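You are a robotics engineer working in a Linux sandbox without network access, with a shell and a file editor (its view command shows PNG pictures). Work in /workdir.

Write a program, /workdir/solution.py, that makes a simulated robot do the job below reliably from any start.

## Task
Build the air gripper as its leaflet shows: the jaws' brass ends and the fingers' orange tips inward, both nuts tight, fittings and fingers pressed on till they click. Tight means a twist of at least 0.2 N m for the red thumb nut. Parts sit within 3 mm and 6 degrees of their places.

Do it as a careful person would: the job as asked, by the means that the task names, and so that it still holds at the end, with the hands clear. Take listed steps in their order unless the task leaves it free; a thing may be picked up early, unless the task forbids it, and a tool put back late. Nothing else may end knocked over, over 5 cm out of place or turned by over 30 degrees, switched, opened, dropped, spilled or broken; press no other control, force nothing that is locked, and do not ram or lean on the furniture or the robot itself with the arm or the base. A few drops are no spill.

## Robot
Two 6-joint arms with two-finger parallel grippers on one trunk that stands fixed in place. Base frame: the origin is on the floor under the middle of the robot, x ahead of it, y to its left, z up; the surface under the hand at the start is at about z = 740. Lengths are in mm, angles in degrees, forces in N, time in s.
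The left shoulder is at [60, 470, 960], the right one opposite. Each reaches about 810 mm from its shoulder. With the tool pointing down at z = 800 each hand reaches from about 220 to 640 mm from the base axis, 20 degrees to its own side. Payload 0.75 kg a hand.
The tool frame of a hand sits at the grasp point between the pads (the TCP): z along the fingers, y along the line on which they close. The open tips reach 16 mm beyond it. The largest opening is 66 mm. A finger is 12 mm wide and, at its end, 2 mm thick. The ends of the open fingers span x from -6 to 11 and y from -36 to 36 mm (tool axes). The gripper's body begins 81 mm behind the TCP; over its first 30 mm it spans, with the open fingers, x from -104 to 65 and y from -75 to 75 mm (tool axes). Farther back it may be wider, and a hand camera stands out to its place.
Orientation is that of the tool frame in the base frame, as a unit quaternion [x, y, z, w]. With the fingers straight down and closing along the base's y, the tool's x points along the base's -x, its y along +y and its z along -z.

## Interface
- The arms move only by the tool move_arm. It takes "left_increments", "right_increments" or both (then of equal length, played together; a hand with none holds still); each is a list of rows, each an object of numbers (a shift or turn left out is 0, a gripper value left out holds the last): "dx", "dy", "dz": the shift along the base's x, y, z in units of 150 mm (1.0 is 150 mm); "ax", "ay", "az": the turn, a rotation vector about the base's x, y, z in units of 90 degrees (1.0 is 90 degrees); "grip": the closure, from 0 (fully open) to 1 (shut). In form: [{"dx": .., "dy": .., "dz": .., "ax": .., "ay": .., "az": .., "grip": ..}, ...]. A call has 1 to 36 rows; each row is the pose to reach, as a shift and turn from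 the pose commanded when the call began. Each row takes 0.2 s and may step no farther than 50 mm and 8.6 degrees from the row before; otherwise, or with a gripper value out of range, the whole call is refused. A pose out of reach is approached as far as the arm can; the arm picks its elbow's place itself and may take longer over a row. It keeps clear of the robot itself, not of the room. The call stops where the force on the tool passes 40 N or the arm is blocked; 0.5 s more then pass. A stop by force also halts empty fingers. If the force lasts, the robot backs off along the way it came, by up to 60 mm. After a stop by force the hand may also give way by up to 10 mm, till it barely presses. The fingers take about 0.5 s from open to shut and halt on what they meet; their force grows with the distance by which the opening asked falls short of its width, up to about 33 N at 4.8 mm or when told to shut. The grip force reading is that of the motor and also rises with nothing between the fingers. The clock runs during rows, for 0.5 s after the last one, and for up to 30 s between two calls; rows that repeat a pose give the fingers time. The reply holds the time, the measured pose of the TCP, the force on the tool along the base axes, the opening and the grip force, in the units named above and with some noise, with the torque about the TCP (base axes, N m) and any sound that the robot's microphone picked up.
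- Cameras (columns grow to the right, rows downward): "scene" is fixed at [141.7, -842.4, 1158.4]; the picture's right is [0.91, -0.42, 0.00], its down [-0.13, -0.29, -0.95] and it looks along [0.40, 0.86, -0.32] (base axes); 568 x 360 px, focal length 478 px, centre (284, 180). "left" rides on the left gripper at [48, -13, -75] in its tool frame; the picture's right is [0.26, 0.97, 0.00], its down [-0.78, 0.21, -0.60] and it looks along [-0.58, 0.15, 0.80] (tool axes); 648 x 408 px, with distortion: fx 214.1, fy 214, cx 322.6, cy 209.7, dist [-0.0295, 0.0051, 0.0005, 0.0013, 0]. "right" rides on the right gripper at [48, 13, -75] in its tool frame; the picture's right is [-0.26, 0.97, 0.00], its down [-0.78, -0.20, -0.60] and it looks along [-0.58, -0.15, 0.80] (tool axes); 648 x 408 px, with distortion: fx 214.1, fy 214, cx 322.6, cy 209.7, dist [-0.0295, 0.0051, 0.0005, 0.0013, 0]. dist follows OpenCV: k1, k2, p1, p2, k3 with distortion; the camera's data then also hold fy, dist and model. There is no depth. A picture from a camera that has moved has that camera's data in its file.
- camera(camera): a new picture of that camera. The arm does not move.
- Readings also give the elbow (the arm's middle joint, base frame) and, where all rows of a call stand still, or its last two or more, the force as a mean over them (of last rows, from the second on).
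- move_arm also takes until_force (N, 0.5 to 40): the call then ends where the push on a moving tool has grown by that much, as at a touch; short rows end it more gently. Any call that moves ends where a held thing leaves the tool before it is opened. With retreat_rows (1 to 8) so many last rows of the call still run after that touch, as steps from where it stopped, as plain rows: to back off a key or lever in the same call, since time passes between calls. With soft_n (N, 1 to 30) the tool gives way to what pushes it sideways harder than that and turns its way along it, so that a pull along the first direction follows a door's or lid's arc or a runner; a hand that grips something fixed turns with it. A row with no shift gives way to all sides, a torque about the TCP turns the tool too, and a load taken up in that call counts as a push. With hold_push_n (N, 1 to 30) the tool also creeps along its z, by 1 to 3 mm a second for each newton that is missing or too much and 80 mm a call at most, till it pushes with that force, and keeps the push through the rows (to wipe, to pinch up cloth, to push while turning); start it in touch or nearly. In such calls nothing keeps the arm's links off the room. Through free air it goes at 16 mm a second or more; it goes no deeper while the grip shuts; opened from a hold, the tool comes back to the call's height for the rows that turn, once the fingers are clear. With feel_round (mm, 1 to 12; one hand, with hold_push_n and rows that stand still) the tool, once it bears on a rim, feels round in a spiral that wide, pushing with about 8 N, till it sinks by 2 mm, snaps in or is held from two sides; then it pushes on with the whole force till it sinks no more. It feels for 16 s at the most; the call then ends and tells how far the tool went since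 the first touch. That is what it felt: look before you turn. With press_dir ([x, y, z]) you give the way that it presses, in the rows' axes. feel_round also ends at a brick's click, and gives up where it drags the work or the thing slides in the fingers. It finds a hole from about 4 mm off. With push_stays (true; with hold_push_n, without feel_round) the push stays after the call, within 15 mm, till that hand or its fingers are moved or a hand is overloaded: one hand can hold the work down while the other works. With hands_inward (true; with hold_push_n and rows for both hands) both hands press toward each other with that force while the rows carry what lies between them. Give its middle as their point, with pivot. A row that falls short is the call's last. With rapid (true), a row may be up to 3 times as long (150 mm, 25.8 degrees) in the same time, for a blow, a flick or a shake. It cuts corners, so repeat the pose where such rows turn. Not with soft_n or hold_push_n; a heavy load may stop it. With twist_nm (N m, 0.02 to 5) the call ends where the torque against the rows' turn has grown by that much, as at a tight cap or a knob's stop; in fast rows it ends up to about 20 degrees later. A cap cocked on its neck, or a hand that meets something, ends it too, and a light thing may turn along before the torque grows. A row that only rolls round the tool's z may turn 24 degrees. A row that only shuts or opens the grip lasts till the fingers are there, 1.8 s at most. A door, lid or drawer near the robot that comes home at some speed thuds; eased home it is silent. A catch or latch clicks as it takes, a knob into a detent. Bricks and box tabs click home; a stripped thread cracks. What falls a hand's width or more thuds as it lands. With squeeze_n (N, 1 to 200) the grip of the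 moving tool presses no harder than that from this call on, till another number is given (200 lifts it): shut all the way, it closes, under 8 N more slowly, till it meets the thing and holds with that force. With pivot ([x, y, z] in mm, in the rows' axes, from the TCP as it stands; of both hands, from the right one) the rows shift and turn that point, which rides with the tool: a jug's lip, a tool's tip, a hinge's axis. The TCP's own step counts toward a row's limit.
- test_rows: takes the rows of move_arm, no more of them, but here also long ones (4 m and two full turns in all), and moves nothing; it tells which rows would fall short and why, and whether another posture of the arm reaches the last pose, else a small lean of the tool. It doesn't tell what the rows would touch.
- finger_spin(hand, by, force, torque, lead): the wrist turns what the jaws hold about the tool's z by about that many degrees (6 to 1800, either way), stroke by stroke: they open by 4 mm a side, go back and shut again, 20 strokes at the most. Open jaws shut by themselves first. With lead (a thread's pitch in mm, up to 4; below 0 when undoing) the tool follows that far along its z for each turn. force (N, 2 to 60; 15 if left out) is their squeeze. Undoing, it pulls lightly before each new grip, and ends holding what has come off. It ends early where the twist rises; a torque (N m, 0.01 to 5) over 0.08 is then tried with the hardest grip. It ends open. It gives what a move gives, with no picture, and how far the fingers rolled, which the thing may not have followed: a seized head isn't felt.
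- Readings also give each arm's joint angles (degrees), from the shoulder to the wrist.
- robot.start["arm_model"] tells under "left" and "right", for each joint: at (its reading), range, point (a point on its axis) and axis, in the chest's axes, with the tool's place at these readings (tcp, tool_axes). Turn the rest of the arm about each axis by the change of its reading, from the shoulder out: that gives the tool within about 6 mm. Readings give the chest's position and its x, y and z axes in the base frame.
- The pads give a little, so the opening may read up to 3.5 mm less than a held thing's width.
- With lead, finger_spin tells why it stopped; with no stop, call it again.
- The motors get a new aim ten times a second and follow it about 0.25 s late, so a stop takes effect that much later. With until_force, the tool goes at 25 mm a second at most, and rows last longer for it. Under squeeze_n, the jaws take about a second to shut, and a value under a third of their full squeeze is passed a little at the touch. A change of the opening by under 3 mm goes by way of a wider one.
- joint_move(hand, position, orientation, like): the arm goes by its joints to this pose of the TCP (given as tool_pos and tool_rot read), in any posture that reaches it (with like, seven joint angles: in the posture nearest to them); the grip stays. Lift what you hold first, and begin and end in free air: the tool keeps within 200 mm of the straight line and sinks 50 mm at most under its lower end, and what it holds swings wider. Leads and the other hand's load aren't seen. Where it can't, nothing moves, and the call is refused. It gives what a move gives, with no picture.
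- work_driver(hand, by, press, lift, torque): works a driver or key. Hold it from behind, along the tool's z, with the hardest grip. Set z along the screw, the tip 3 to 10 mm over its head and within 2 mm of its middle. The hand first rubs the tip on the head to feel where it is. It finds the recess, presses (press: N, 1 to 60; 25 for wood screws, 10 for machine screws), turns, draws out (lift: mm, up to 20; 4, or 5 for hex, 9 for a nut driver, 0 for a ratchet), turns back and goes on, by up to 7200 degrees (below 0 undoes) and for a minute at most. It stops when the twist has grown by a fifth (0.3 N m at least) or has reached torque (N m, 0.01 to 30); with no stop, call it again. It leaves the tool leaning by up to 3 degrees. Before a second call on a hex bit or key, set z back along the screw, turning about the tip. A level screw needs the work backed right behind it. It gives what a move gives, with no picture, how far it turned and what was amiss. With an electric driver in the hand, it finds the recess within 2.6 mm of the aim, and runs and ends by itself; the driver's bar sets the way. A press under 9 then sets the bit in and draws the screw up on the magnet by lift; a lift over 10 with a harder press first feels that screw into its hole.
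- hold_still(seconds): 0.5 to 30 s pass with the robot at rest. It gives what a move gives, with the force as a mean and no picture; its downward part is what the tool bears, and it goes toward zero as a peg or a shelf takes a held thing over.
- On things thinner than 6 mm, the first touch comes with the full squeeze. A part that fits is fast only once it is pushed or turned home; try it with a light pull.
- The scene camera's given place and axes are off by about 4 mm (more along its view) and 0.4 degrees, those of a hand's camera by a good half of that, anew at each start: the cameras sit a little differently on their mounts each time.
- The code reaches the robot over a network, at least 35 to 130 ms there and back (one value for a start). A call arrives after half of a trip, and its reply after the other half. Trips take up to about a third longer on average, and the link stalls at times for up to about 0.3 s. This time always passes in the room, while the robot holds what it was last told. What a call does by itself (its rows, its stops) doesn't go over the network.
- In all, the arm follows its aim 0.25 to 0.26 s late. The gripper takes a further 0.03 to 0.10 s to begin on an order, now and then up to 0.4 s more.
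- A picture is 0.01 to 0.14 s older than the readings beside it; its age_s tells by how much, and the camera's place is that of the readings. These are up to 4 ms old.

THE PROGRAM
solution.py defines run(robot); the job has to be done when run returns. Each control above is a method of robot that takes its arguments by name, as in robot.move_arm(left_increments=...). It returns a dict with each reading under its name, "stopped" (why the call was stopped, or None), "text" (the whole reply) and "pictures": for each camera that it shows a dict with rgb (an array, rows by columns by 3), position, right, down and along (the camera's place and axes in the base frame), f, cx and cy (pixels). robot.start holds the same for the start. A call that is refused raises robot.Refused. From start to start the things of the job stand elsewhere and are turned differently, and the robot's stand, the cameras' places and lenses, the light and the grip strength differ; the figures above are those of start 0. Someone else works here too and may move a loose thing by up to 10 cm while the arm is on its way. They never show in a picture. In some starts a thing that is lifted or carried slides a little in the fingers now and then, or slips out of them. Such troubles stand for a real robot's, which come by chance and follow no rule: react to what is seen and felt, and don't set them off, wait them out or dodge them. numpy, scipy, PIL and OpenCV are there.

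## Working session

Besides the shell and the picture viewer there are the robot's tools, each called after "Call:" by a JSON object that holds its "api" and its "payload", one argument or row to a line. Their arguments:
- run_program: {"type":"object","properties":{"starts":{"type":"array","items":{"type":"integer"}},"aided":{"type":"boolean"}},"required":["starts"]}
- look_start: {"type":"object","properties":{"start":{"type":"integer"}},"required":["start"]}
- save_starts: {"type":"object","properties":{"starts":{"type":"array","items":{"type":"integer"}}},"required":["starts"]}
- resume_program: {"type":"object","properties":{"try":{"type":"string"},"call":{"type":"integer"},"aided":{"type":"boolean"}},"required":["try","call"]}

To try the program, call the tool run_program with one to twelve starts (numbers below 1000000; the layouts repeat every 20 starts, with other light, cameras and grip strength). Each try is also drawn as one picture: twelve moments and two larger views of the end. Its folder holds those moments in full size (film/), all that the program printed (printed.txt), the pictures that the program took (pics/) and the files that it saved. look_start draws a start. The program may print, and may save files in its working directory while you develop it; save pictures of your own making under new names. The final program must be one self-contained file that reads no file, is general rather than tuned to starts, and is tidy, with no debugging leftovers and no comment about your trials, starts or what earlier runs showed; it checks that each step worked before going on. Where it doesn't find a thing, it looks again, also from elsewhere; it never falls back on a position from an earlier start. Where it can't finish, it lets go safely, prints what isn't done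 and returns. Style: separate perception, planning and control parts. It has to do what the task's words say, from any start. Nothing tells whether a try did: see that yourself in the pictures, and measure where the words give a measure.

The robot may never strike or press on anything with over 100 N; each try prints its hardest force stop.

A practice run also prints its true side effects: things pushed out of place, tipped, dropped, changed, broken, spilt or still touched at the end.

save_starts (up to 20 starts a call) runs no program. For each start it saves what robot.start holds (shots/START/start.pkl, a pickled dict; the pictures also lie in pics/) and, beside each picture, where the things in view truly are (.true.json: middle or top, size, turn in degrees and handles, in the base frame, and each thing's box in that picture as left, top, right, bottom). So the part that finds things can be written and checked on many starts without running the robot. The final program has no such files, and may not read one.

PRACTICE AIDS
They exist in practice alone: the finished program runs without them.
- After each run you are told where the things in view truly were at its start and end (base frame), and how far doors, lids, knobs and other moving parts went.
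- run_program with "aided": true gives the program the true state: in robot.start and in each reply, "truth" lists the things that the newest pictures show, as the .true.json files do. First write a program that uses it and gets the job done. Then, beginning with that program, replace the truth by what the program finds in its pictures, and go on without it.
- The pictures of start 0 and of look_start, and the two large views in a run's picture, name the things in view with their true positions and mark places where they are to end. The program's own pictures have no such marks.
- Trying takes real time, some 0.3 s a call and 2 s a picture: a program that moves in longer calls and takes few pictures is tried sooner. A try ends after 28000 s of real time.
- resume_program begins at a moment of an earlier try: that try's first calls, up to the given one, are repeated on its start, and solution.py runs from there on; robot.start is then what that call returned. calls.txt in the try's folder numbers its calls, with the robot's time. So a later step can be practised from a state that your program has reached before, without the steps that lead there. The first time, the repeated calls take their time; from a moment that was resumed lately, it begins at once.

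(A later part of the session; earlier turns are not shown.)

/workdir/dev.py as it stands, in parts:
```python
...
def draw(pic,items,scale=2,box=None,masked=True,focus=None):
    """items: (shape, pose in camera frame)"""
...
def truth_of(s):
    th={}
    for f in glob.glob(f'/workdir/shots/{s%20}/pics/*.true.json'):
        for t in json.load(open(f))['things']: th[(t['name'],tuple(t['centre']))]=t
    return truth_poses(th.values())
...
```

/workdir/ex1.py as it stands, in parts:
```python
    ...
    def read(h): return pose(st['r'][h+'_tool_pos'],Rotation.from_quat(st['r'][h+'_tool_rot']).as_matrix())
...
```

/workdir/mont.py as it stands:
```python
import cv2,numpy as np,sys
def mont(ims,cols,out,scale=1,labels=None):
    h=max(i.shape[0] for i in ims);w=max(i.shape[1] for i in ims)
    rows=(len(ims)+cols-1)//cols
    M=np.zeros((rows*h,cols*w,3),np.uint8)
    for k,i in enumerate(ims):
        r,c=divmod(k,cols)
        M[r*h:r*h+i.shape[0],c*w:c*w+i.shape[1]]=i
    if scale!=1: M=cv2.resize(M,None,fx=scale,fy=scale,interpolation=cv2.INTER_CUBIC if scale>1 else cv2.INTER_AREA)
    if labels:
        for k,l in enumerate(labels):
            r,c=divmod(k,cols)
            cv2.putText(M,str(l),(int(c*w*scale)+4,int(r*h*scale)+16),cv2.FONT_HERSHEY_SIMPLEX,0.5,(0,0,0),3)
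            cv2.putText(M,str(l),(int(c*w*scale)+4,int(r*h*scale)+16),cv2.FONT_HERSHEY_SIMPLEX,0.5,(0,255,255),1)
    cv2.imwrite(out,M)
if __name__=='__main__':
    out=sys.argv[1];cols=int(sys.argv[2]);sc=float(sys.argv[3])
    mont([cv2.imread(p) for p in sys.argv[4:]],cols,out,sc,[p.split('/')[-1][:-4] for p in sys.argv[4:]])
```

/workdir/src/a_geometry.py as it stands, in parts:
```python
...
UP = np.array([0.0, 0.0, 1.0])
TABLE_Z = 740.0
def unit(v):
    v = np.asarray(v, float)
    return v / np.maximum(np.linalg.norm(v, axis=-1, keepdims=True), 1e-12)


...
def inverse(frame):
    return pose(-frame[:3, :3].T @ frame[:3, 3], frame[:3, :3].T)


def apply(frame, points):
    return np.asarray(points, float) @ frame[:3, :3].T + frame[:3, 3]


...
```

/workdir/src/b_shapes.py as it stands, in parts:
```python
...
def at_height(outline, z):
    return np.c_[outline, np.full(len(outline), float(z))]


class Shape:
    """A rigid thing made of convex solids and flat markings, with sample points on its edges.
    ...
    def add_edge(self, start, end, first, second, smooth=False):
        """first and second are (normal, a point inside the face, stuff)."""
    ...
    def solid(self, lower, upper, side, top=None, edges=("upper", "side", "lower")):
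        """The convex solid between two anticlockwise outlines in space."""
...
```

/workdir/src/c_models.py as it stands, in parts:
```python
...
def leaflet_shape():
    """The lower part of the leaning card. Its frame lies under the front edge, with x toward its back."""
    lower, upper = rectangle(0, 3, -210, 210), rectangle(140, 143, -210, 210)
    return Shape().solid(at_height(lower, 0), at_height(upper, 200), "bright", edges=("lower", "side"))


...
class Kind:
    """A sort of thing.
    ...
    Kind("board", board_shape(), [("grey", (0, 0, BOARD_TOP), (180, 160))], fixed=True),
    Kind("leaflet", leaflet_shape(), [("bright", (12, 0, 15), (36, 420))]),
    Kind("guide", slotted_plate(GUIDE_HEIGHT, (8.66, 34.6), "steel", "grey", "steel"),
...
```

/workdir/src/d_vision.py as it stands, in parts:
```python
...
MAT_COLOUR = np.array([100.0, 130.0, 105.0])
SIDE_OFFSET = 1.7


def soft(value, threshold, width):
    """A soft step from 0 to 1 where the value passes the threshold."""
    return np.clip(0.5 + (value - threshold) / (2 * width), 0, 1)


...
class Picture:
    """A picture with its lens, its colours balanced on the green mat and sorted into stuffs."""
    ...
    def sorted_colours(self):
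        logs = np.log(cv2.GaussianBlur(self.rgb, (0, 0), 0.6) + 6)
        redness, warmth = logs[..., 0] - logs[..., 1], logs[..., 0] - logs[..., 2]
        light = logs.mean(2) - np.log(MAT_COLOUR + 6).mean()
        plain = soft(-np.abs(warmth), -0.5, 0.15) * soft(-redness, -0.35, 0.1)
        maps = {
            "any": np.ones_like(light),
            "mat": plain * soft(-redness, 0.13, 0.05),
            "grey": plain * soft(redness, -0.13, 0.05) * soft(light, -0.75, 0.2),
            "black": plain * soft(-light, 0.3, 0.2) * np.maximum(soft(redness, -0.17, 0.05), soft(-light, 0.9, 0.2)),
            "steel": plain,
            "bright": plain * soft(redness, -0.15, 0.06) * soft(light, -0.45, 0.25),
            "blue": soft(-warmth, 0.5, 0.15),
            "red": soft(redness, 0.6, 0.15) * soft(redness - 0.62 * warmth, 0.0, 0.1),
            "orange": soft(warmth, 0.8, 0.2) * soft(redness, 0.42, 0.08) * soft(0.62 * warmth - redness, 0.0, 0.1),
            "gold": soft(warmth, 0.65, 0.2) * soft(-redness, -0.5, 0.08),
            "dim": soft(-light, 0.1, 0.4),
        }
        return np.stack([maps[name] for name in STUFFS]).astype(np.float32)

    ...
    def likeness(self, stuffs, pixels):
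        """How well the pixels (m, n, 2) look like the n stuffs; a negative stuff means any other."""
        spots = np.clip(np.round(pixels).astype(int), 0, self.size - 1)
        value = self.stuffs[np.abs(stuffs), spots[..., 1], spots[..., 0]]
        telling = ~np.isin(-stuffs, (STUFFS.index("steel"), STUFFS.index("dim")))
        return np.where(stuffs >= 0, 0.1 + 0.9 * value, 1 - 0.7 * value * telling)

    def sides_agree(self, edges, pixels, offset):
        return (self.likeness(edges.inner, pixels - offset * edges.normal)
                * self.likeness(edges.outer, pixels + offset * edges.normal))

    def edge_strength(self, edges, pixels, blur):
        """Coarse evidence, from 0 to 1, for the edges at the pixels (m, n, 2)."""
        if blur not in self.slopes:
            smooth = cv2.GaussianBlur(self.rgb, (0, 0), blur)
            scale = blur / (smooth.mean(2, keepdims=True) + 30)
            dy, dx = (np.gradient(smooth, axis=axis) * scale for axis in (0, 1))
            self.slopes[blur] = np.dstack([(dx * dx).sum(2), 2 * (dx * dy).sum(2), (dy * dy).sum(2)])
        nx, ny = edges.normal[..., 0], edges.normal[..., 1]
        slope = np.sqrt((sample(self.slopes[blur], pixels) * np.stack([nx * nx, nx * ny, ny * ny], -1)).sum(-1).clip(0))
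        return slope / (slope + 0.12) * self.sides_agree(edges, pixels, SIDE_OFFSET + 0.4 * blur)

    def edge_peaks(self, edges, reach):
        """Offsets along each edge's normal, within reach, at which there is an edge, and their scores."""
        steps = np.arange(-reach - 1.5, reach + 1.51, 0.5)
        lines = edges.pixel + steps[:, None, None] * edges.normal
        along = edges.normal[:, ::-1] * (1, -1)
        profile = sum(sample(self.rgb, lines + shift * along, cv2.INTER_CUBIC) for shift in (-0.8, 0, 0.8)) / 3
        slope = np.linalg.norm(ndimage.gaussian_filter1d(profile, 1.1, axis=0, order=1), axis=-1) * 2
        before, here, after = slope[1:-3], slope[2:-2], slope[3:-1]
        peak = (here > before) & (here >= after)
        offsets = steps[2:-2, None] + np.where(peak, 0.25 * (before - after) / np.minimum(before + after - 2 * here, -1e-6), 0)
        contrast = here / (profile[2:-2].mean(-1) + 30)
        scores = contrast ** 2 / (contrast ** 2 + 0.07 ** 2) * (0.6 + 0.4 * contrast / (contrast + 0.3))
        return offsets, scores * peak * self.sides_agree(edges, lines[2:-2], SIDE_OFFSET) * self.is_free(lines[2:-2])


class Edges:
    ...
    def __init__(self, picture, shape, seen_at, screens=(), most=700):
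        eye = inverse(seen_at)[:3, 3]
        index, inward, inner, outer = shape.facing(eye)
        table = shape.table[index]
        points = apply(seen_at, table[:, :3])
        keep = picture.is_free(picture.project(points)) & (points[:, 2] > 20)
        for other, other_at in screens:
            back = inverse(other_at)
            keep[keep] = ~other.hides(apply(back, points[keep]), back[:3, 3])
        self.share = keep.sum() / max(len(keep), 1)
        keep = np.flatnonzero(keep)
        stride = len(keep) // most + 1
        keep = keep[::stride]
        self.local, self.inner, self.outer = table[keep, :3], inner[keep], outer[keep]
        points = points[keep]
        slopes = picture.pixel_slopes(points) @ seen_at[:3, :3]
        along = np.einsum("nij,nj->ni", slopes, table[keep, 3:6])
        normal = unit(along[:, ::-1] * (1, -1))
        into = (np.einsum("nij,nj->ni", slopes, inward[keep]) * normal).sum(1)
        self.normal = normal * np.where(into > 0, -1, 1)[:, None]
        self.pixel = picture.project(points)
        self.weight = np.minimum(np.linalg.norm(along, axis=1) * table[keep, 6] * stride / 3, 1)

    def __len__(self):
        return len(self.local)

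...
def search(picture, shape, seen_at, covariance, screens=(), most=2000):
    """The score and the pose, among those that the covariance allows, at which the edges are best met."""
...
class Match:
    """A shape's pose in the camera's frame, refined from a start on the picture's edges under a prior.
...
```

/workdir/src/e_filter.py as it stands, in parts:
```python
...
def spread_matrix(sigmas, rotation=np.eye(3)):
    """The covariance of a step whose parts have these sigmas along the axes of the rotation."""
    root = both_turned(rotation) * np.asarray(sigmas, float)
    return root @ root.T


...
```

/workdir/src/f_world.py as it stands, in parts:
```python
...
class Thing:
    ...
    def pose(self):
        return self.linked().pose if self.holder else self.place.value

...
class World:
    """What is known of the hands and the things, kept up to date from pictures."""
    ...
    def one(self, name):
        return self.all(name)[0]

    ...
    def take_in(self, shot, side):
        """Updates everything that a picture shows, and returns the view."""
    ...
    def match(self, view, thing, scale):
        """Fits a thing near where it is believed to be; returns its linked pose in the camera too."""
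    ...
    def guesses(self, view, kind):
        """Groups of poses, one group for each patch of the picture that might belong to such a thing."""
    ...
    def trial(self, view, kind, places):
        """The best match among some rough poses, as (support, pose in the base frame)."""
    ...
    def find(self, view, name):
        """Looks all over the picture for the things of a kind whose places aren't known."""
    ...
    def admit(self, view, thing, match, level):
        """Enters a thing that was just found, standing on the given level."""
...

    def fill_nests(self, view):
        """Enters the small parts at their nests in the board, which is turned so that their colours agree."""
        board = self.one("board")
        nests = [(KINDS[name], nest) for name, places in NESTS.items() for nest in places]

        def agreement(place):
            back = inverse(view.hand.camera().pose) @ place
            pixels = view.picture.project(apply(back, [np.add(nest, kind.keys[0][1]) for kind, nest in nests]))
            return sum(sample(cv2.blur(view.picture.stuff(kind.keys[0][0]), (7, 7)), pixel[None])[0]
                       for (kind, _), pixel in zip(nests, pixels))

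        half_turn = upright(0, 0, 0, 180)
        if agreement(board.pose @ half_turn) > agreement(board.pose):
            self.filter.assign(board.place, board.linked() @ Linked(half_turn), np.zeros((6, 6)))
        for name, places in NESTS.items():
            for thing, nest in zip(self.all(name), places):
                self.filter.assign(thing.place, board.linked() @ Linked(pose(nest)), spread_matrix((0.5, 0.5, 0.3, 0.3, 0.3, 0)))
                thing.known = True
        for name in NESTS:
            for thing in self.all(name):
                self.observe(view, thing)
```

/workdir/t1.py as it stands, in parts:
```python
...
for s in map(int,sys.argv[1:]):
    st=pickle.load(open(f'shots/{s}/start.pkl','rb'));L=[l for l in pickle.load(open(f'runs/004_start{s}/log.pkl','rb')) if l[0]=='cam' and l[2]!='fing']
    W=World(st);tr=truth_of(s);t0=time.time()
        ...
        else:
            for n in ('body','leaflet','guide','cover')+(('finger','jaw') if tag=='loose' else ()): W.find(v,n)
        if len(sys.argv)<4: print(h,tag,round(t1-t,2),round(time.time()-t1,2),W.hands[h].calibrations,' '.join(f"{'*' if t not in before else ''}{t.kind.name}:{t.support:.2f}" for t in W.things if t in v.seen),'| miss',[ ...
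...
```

View /workdir/v/a.png

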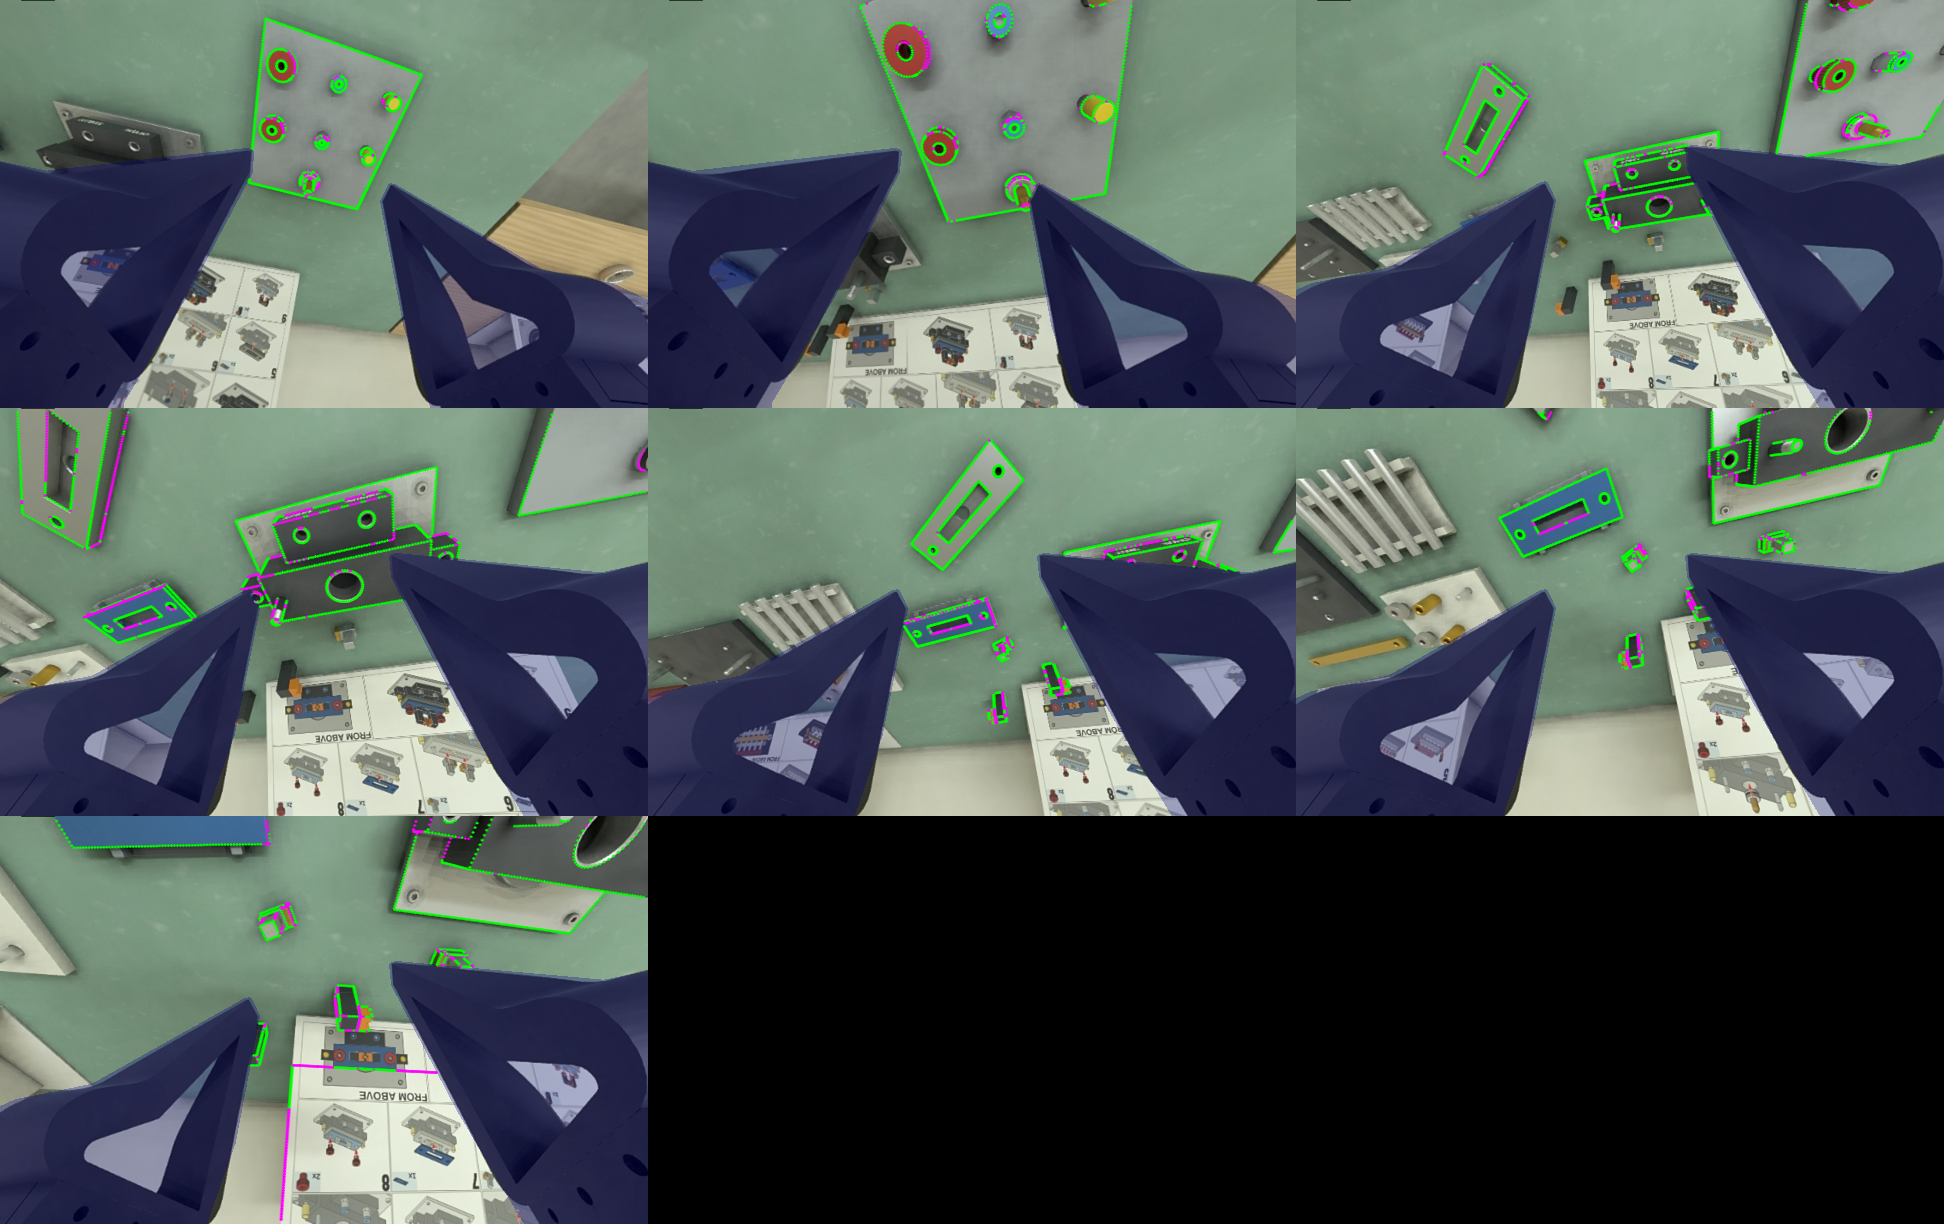

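```bash
cd /workdir && python3 - <<'E'
s=open('src/c_models.py').read()
s=s.replace('''    return Shape().solid(at_height(lower, 0), at_height(upper, 200), "bright", edges=("lower", "side"))
''','''    shape = Shape().solid(at_height(lower, 0), at_height(upper, 200), "bright", edges=())
    left, right, rise = np.array([0, 210.0, 0]), np.array([0, -210.0, 0]), np.array([70.0, 0, 100])
    face = (unit((-1, 0, 0.7)), rise, "bright")
    shape.add_edge(left, right, face, (UP, -rise * (1, 0, 0), "mat"))
    for corner in (left, right):
        shape.add_edge(corner, corner + rise, face, (-face[0], rise, "bright"))
    return shape
''')
s=s.replace('''Kind("leaflet", leaflet_shape(), [("bright", (12, 0, 15), (36, 420))]),''','''Kind("leaflet", leaflet_shape(), []),''')
open('src/c_models.py','w').write(s)
s=open('src/f_world.py').read()
s=s.replace('''    def fill_nests(self, view):''','''    def find_leaflet(self, view):
        """Looks for the leaflet behind the body."""
        leaflet, body = self.one("leaflet"), self.one("body")
        if leaflet.known or not body.known:
            return
        camera = view.hand.camera().pose
        covariance = spread_matrix((18, 18, 0.5, 0.1, 0.1, 2), camera[:3, :3].T)
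        matches = []
        for x, y in itertools.product((120, 180, 240), (-60, 0, 60, 120)):
            place = body.pose @ pose((x, y, 0))
            screens = self.screens(camera, leaflet.kind, place)
            start = search(view.picture, leaflet.kind.shape, inverse(camera) @ place, covariance, screens, 600)[1]
            matches.append(Match(view.picture, leaflet.kind.shape, start, covariance, start, screens))
        best = max(matches, key=lambda match: match.support * match.expected)
        if best.support > 0.5:
            self.admit(view, leaflet, best, TABLE_Z)

    def fill_nests(self, view):''')
open('src/f_world.py','w').write(s)
s=open('t1.py').read()
s=s.replace("for n in ('body','leaflet','guide','cover')+(('finger','jaw') if tag=='loose' else ()): W.find(v,n)","W.find(v,'body');W.find_leaflet(v)\n            for n in ('guide','cover')+(('finger','jaw') if tag=='loose' else ()): W.find(v,n)")
open('t1.py','w').write(s)
E
(python3 t1.py 1 2 3 4 5 > /tmp/o1 2>&1 &  python3 t1.py 6 7 8 9 10 >/tmp/o2 2>&1; wait); cat /tmp/o1 /tmp/o2
```

```text
1 18.0 body [ 522 -127 740  -1] 0.72; board [ 0 -8 0 -1] 0.74; leaflet [713 -84 740 -2] 0.56; guide [-7 -5 0 -1] 0.41; cover [-7 -8 0 -1] 0.65; finger [ -9 -12  0 -2] 0.55; finger [ -6 -11  0  0] 0.40; nut [-1 -7 0 0] 0.44; nut [ 0 -8 0 0] 0.62; sensor [ 1 -7 0 0] 0.39; sensor [ 1 -8 0 0] 0.57; fitting [ 0 -7 0 0] 0.51; fitting [ 0 -8 0 0] 0.56; piston [ 1 -8 0 0] 0.43; jaw [-7 -9 0 -1] 0.45; jaw [ -4 -11  0 -1] 0.45
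[-0.79  0.36 -0.44 -0.42  3.21 -0.79] [-1.21  0.32 -0.45 -0.06 -1.31  0.22] [-0.17  0.65  2.26 -0.04  0.    0.11]
2 15.1 body [ 525 -116 740  1] 0.72; board [-4 3 0 1] 0.82; leaflet [ 721 -111 740  0] 0.67; guide [2 2 0 1] 0.78; cover [1 4 0 0] 0.56; finger [3 5 0 2] 0.57; finger [1 5 0 1] 0.32; nut [-2 2 0 0] 0.63; nut [-3 3 0 0] 0.62; sensor [-5 1 0 0] 0.47; sensor [-5 3 0 0] 0.55; fitting [-3 3 0 0] 0.49; fitting [-4 3 0 0] 0.47; piston [-4 4 0 0] 0.47; jaw [-2 6 0 2] 0.44; jaw [2 5 0 1] 0.45
[ 1.2   0.56 -0.22 -1.77 -0.74 -2.71] [-1.72 -0.31  0.74  3.76 -0.72  4.49] [-0.25  1.06 -2.67 -0.02  0.06  0.03]
3 19.0 body [ 520 -114 740  0] 0.73; board [-8 3 0 0] 0.80; leaflet [ 706 -100 740  1] 0.59; guide [-4 5 0 0] 0.78; cover [-3 7 0 0] 0.53; finger [-4 8 0 0] 0.49; finger [-5 7 0 1] 0.36; nut [-7 2 0 0] 0.36; nut [-7 3 0 0] 0.64; sensor [-9 3 0 0] 0.59; sensor [-9 3 0 0] 0.54; fitting [-8 3 0 0] 0.56; fitting [-8 4 0 0] 0.54; piston [-7 5 0 0] 0.49; jaw [-5 6 0 0] 0.54; jaw NONE 0.00
[-0.46  0.56 -0.39  2.98  0.93 -1.38] [-1.16  0.13  0.3   3.35  1.28  2.42] [ 0.59  1.49 -6.58 -0.02 -0.17  0.11]
4 21.7 body [ 526 -120 740  0] 0.60; board [ 0 -1 0 0] 0.68; leaflet [717 -89 740 -2] 0.57; guide [1 1 0 0] 0.59; cover [1 0 0 0] 0.48; finger [1 1 0 1] 0.37; finger NONE 0.00; nut [ 1 -2 0 0] 0.48; nut [ 1 -2 0 0] 0.52; sensor [ 1 -1 0 0] 0.56; sensor [ 0 -1 0 0] 0.56; fitting [ 1 -1 0 0] 0.50; fitting [ 0 -1 0 0] 0.37; piston [ 1 -1 0 0] 0.31; jaw [1 1 0 1] 0.42; jaw [ 0 -1 0 2] 0.37
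[-0.08  0.12 -0.09  0.4  -0.39  0.36] [ 0.81  0.07 -0.03 -2.35 -0.01  1.97] [ 1.67 -0.84 -3.75  0.03 -0.05  0.08]
5 18.0 body [ 520 -119 740  0] 0.72; board [-5 -2 0 0] 0.75; leaflet [ 715 -128 740  2] 0.55; guide [-4 1 0 0] 0.66; cover [-5 0 0 -1] 0.49; finger [-6 1 0 0] 0.53; finger [-6 0 0 -1] 0.47; nut [-5 -2 0 0] 0.63; nut [-5 -1 0 0] 0.59; sensor [-5 -1 0 0] 0.56; sensor [-5 -1 0 0] 0.51; fitting [-5 -2 0 0] 0.53; fitting [-5 -2 0 0] 0.51; piston [-4 -2 0 0] 0.52; jaw [-5 1 0 0] 0.52; jaw [-5 1 0 0] 0.44
[-0.28  0.41 -0.67  0.94  2.35  0.2 ] [-0.39 -0.01  0.03 -0.15  0.48 -3.38] [-1.68 -0.03 -0.48  0.14  0.17  0.01]
6 27.9 body [ 530 -116 740  1] 0.65; board [428 108 740 29] 0.71; leaflet [ 730 -101 740  0] 0.60; guide [6 4 0 0] 0.46; cover [8 5 0 1] 0.50; finger [5 6 0 1] 0.47; finger NONE 0.00; nut [4 1 0 0] 0.55; nut [4 2 0 0] 0.36; sensor [3 1 0 0] 0.59; sensor [2 1 0 0] 0.63; fitting [3 1 0 0] 0.49; fitting [3 2 0 0] 0.44; piston [3 3 0 0] 0.34; jaw [6 5 0 1] 0.39; jaw [5 5 0 1] 0.45
[ 0.32  0.24 -0.62  0.5  -1.83  2.12] [ 0.69  0.33 -0.26 -0.29  0.16  0.53] [-0.17 -0.53 -0.14 -0.05 -0.02  0.08]
7 23.7 body [ 531 -120 740  1] 0.75; board [ 3 -2 0 0] 0.67; leaflet [ 727 -122 740  1] 0.57; guide [ 7 -1 0 1] 0.75; cover [7 0 0 0] 0.49; finger [4 1 0 0] 0.35; finger NONE 0.00; nut [ 4 -3 0 0] 0.55; nut [ 4 -3 0 0] 0.52; sensor [ 3 -3 0 0] 0.47; sensor [ 2 -2 0 0] 0.48; fitting [ 4 -3 0 0] 0.57; fitting [ 3 -2 0 0] 0.55; piston [ 3 -1 0 0] 0.47; jaw [5 0 0 2] 0.45; jaw [5 0 0 1] 0.42
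[ 1.37  0.46 -0.34 -3.57 -2.58 -0.58] [ 1.35  0.03 -0.44 -3.45  0.33 -0.56] [ 1.3  -1.11 -0.52  0.07 -0.07  0.01]
8 14.1 body [ 526 -121 740  0] 0.70; board [ 2 -2 0 -1] 0.83; leaflet [ 721 -127 740  -2] 0.65; guide [ 0 0 0 -1] 0.72; cover [ 0 -2 0 0] 0.65; finger [-2 -2 0 0] 0.48; finger [ 0 -2 0 0] 0.49; nut [ 1 -2 0 0] 0.39; nut [ 1 -2 0 0] 0.59; sensor [ 2 -2 0 0] 0.53; sensor [ 2 -2 0 0] 0.56; fitting [ 2 -2 0 0] 0.56; fitting [ 2 -2 0 0] 0.54; piston [ 2 -2 0 0] 0.40; jaw [-1 -2 0 0] 0.48; jaw [-1 -2 0 0] 0.52
[-1.08  0.31 -0.11  2.39  0.32 -2.17] [ 0.32 -0.07  0.26 -1.54 -1.12  1.17] [ 0.5   1.57 -2.87  0.12  0.03  0.03]
9 22.8 body [ 521 -119 740  0] 0.57; board [-3 -1 0 0] 0.74; leaflet [ 717 -128 740  -2] 0.62; guide [-4 3 0 0] 0.63; cover [-5 2 0 0] 0.49; finger [-5 1 0 0] 0.45; finger [-4 0 0 -2] 0.39; nut [-3 0 0 0] 0.42; nut [-4 0 0 0] 0.45; sensor [-3 0 0 0] 0.48; sensor [-3 0 0 0] 0.36; fitting [-3 0 0 0] 0.44; fitting [-3 -1 0 0] 0.48; piston [-3 0 0 0] 0.34; jaw NONE 0.00; jaw NONE 0.00
[-1.43 -0.08  0.23  3.85  1.29 -3.72] [-0.31 -0.03  0.21 -0.27 -0.3  -1.86] [-1.48 -2.69 -2.08 -0.07 -0.12  0.09]
10 26.0 body [ 520 -117 740  0] 0.65; board [-6 1 0 1] 0.71; leaflet [ 723 -117 740  1] 0.42; guide [-4 2 0 1] 0.57; cover [-3 3 0 1] 0.60; finger [-6 4 0 1] 0.34; finger NONE 0.00; nut [-6 1 0 0] 0.52; nut [-6 1 0 0] 0.51; sensor [-7 1 0 0] 0.34; sensor [-7 1 0 0] 0.50; fitting [-6 1 0 0] 0.41; fitting [-6 1 0 0] 0.45; piston [-6 2 0 0] 0.31; jaw [-5 3 0 1] 0.45; jaw [-4 4 0 -1] 0.38
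[ 0.24  0.26 -0.26  0.6   0.82 -1.78] [ 0.13  0.07 -0.13 -0.33  2.33 -0.07] [-3.68  0.87  5.02  0.01 -0.05 -0.02]
```

```bash
cd /workdir && cat > t2.py <<'E'
from dev import *
ims=[];lab=[]
for s,name in ((3,'jaw'),(9,'jaw'),(4,'finger'),(7,'finger'),(10,'finger'),(6,'finger')):
    st=pickle.load(open(f'shots/{s}/start.pkl','rb'));L=[l for l in pickle.load(open(f'runs/004_start{s}/log.pkl','rb')) if l[0]=='cam' and l[2]!='fing' and l[1]=='right']
    W=World(st);tr=truth_of(s)
    for _,h,tag,shot,rd in L:
        v=W.take_in(shot,h);W.find(v,'body');W.find_leaflet(v)
        for n in ('guide','cover'): W.find(v,n)
        if tag!='loose': continue
        G=W.one('cover').pose@inverse([T for n,T in tr if n=='cover'][0]);G=pose(W.one('cover').pose[:3,3]-[T for n,T in tr if n=='cover'][0][:3,3])
        gs=[g[0]@pose(KINDS[name].middle) for g in W.guesses(v,KINDS[name])]
        for n,T in tr:
            if n!=name: continue
            sup,m=W.trial(v,KINDS[n],[G@T])
            d=min([np.linalg.norm((g-G@T)[:2,3]) for g in gs]+[999])
            ims.append(draw(v.picture,[(KINDS[n].shape,m.pose)],3,40,focus=apply(m.pose,KINDS[n].middle)));lab.append(f'{s} {m.support:.2f} sh{m.share:.1f} d{d:.0f}')
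mont(ims,6,'v/a.png',1,lab)
E
python3 t2.py
```

```text
(no output)
```

View /workdir/v/a.png

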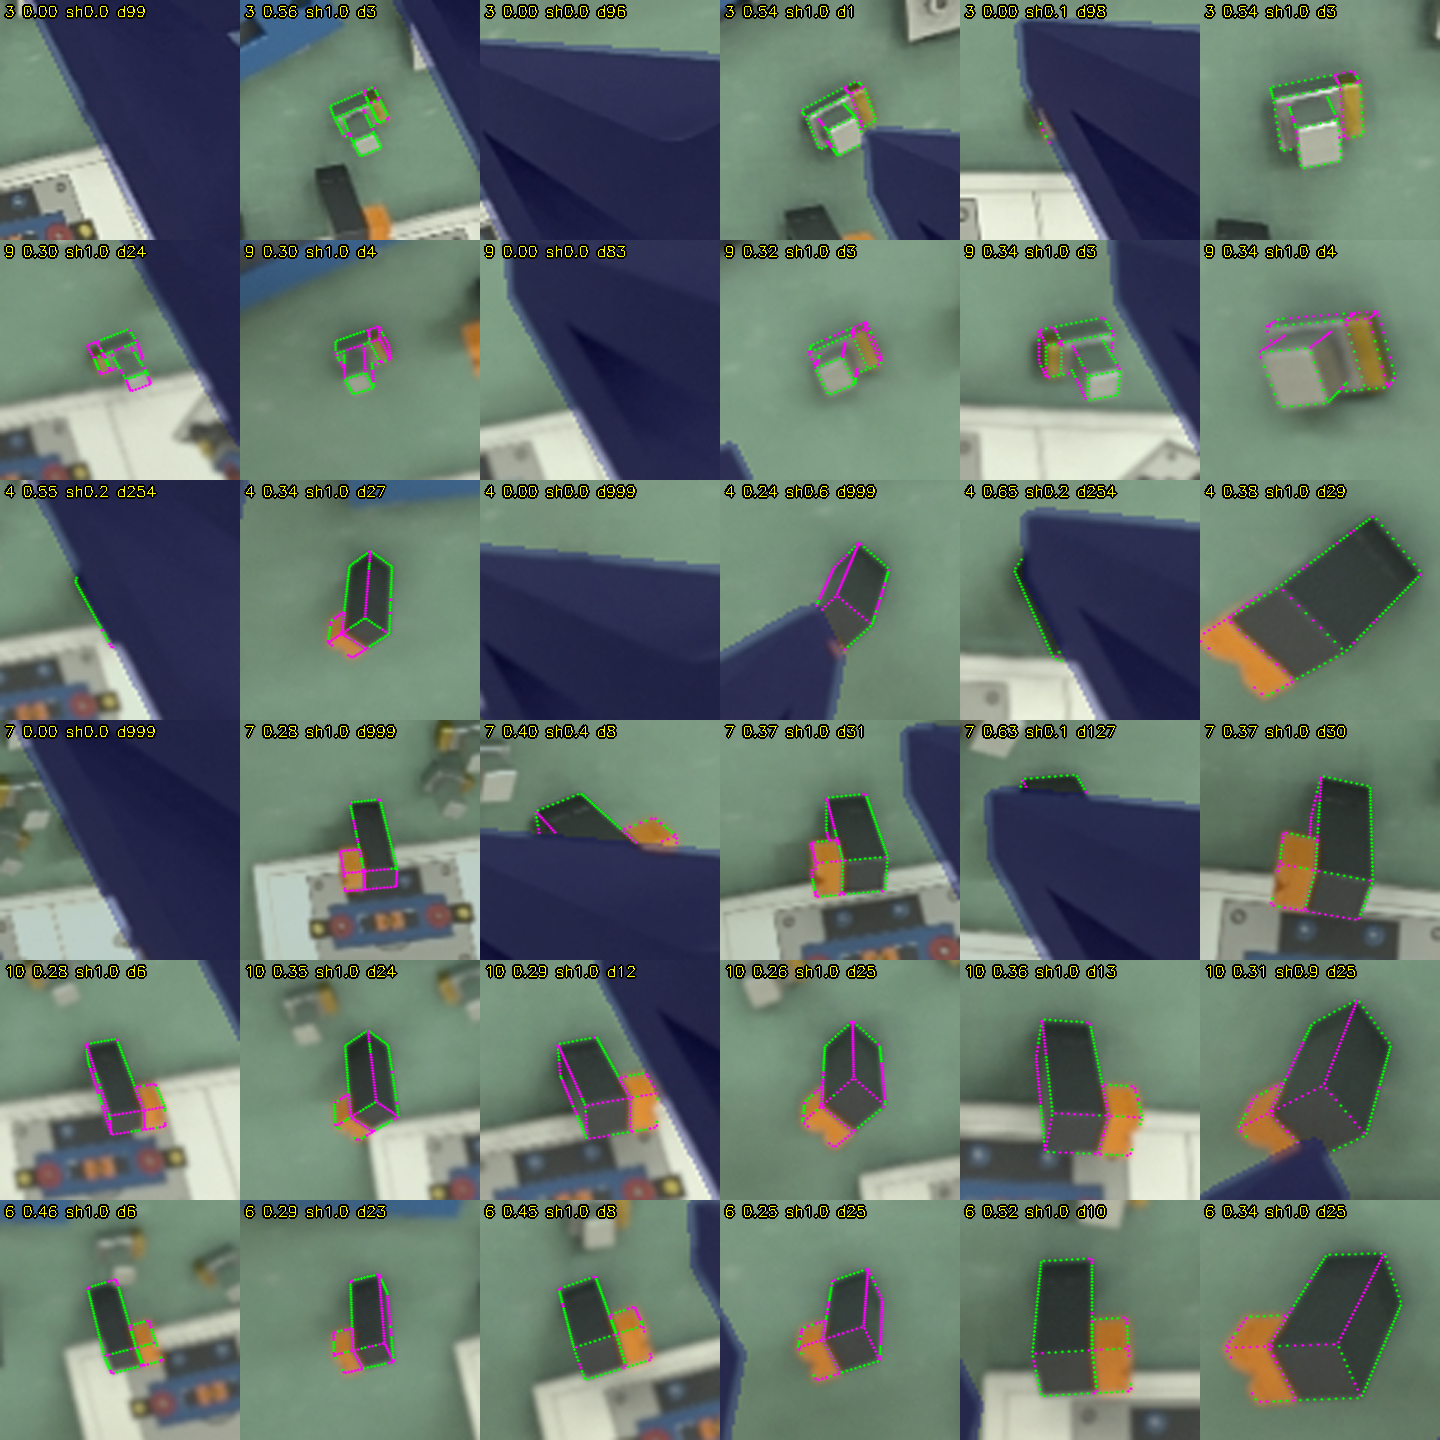

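```bash
cd /workdir && cat > t3.py <<'E'
from dev import *
for s in range(1,11):
    st=pickle.load(open(f'shots/{s}/start.pkl','rb'));L=[l for l in pickle.load(open(f'runs/004_start{s}/log.pkl','rb')) if l[0]=='cam' and l[2]!='fing']
    out=[]
    for k,names in ((6,('finger','jaw','cover')),(1,('nut','sensor','piston','fitting'))):
        _,h,tag,shot,rd=L[k];p=Picture(shot)
        lg=np.log(cv2.GaussianBlur(p.rgb,(0,0),.6)+6);red=lg[...,0]-lg[...,1];warm=lg[...,0]-lg[...,2];light=lg.mean(2)-np.log(MAT_COLOUR+6).mean()
        m=cv2.erode((warm>.55).astype(np.uint8),np.ones((3,3)))
        n,lab,stt,cen=cv2.connectedComponentsWithStats(m)
        for i in sorted(range(1,n),key=lambda i:-stt[i,4])[:5]:
            if cen[i][1]<260 and 150<cen[i][0]<480 and stt[i,4]>15:
                q=lab==i;out.append(f"{h[0]}({np.median(red[q]):.2f},{np.median(warm[q]):.2f},{np.median(light[q]):.1f})")
    print(s,' '.join(out))
E
python3 t3.py
```

```text
1 r(0.51,1.55,-0.2) r(0.13,1.20,-0.6) r(0.20,1.23,-0.3) r(0.45,1.09,-0.2) l(1.04,1.19,-0.5) l(1.10,1.32,-0.7) l(0.10,1.52,-0.0) l(0.20,1.24,-0.7)
2 r(0.48,1.50,-0.0) r(0.20,1.23,-0.4) r(0.16,1.07,-0.2) r(0.44,1.07,-0.1) l(-0.03,0.94,0.3) l(0.97,1.17,-0.7) l(0.04,1.28,0.1) l(0.18,1.14,-0.6)
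3 r(0.52,1.56,-0.2) r(0.49,1.47,-0.3) r(0.20,1.16,-0.2) r(0.44,1.07,-0.1) l(0.96,1.09,-0.4) l(1.08,1.27,-0.6) l(0.10,1.44,-0.0) l(0.19,1.12,-0.5)
4 r(0.20,1.10,-0.3) r(0.19,1.11,-0.2) r(0.45,1.02,-0.2) l(0.08,1.35,0.1) l(0.17,1.12,-0.6) l(0.11,1.12,-0.4)
5 r(0.54,1.55,-0.4) r(0.51,1.53,-0.1) r(0.21,1.23,-0.4) r(0.22,1.26,-0.4) r(0.46,1.09,-0.2) l(1.04,1.24,-0.6) l(0.97,1.15,-0.7)
6 r(0.53,1.50,-0.2) r(0.53,1.48,-0.3) r(0.20,1.07,-0.2) r(0.46,1.02,-0.2) r(0.20,1.05,-0.2) l(1.09,1.27,-0.6) l(1.08,1.27,-0.6) l(0.10,1.40,0.1) l(0.19,1.09,-0.6)
7 r(0.48,1.49,-0.4) r(0.15,1.11,-0.3) r(0.41,1.02,-0.3) r(0.40,0.87,-0.4) l(1.04,1.24,-0.6) l(-0.01,0.88,0.2) l(0.99,1.21,-0.6) l(0.02,1.20,0.1)
8 r(0.50,1.51,-0.0) r(0.19,1.15,-0.2) r(0.50,1.55,-0.4) r(0.45,1.07,-0.2) l(1.09,1.29,-0.6) l(0.08,1.49,0.0) l(0.19,1.21,-0.4)
9 r(0.48,1.42,-0.0) r(0.20,1.18,-0.4) r(0.47,1.31,-0.2) r(0.45,1.04,-0.2) l(1.06,1.27,-0.7) l(0.99,1.20,-0.8) l(0.10,1.50,-0.1) l(0.19,1.21,-0.8)
10 r(0.50,1.33,-0.3) r(0.51,1.51,-0.1) r(0.20,1.19,-0.4) r(0.21,1.14,-0.3) r(0.45,1.02,-0.2) l(1.03,1.21,-0.5) l(0.98,1.14,-0.6) l(0.08,1.42,0.1) l(0.07,1.07,0.1)
```

```bash
cd /workdir && python3 - <<'E'
s=open('src/d_vision.py').read()
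s=s.replace('''            "orange": soft(warmth, 0.8, 0.2) * soft(redness, 0.42, 0.08) * soft(0.62 * warmth - redness, 0.0, 0.1),
            "gold": soft(warmth, 0.65, 0.2) * soft(-redness, -0.5, 0.08),''','''            "orange": soft(warmth, 0.8, 0.2) * soft(redness - 0.22 * warmth, 0, 0.08) * soft(0.6 * warmth - redness, 0, 0.1),
            "gold": soft(warmth, 0.55, 0.2) * soft(0.29 * warmth - redness, 0, 0.08),''')
s=s.replace('''    def sides_agree(self, edges, pixels, offset):
        return (self.likeness(edges.inner, pixels - offset * edges.normal)
                * self.likeness(edges.outer, pixels + offset * edges.normal))
''','''    def sides_agree(self, edges, pixels, offsets):
        inner, outer = (np.max([self.likeness(stuffs, pixels + sign * offset * edges.normal) for offset in offsets], 0)
                        for sign, stuffs in ((-1, edges.inner), (1, edges.outer)))
        return inner * outer
''')
s=s.replace('self.sides_agree(edges, pixels, SIDE_OFFSET + 0.4 * blur)','self.sides_agree(edges, pixels, [1.8 + 0.45 * blur])')
s=s.replace('self.sides_agree(edges, lines[2:-2], SIDE_OFFSET)','self.sides_agree(edges, lines[2:-2], (1.6, 2.8))')
s=s.replace('SIDE_OFFSET = 1.7\n','')
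s=s.replace('''stride / 3, 1)
''','''stride / 3, 1)
        crease = (self.outer >= 0) & ((table[keep, 8:11] * table[keep, 15:18]).sum(1) < 0.9)
        self.weight *= np.where(crease, 0.5, 1.0)
''')
open('src/d_vision.py','w').write(s)
E
(python3 t1.py 1 2 3 4 5 > /tmp/o1 2>&1 &  python3 t1.py 6 7 8 9 10 >/tmp/o2 2>&1; wait); cat /tmp/o1 /tmp/o2 | grep body | sed 's/\[[^]]*\]//g'
```

```text
1 19.2 body  0.72; board  0.71; leaflet  0.67; guide  0.45; cover  0.68; finger  0.60; finger  0.53; nut  0.53; nut  0.66; sensor  0.47; sensor  0.59; fitting  0.55; fitting  0.57; piston  0.47; jaw  0.52; jaw  0.49
2 17.1 body  0.72; board  0.79; leaflet  0.72; guide  0.77; cover  0.68; finger  0.64; finger  0.47; nut  0.66; nut  0.64; sensor  0.52; sensor  0.57; fitting  0.44; fitting  0.48; piston  0.49; jaw  0.50; jaw  0.49
3 20.3 body  0.73; board  0.78; leaflet  0.65; guide  0.78; cover  0.55; finger  0.63; finger  0.47; nut  0.40; nut  0.69; sensor  0.61; sensor  0.55; fitting  0.57; fitting  0.55; piston  0.50; jaw  0.58; jaw NONE 0.00
4 16.9 body  0.64; board  0.63; leaflet  0.70; guide  0.62; cover  0.49; finger  0.47; finger NONE 0.00; nut  0.58; nut  0.60; sensor  0.59; sensor  0.58; fitting  0.38; fitting  0.38; piston  0.36; jaw  0.40; jaw  0.46
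5 13.5 body  0.72; board  0.69; leaflet  0.59; guide  0.68; cover  0.57; finger  0.59; finger  0.62; nut  0.66; nut  0.62; sensor  0.58; sensor  0.53; fitting  0.54; fitting  0.52; piston  0.58; jaw  0.55; jaw  0.48
6 22.6 body  0.70; board  0.67; leaflet  0.64; guide  0.57; cover  0.51; finger  0.47; finger  0.56; nut  0.60; nut  0.50; sensor  0.64; sensor  0.66; fitting  0.51; fitting  0.45; piston  0.35; jaw  0.45; jaw  0.48
7 23.2 body  0.76; board  0.64; leaflet  0.68; guide  0.76; cover  0.50; finger  0.49; finger NONE 0.00; nut  0.61; nut  0.58; sensor  0.59; sensor  0.47; fitting  0.58; fitting  0.55; piston  0.47; jaw  0.49; jaw  0.43
8 14.1 body  0.71; board  0.83; leaflet  0.73; guide  0.73; cover  0.68; finger  0.59; finger  0.38; nut  0.46; nut  0.67; sensor  0.55; sensor  0.58; fitting  0.56; fitting  0.57; piston  0.43; jaw  0.51; jaw  0.52
9 21.3 body  0.58; board  0.77; leaflet  0.73; guide  0.67; cover  0.50; finger  0.49; finger  0.54; nut  0.62; nut  0.53; sensor  0.49; sensor  0.38; fitting  0.47; fitting  0.48; piston  0.33; jaw  0.39; jaw  0.37
10 16.2 body  0.67; board  0.68; leaflet  0.60; guide  0.54; cover  0.65; finger  0.42; finger  0.46; nut  0.37; nut  0.64; sensor  0.50; sensor  0.50; fitting  0.44; fitting  0.46; piston  0.35; jaw  0.46; jaw  0.44
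```

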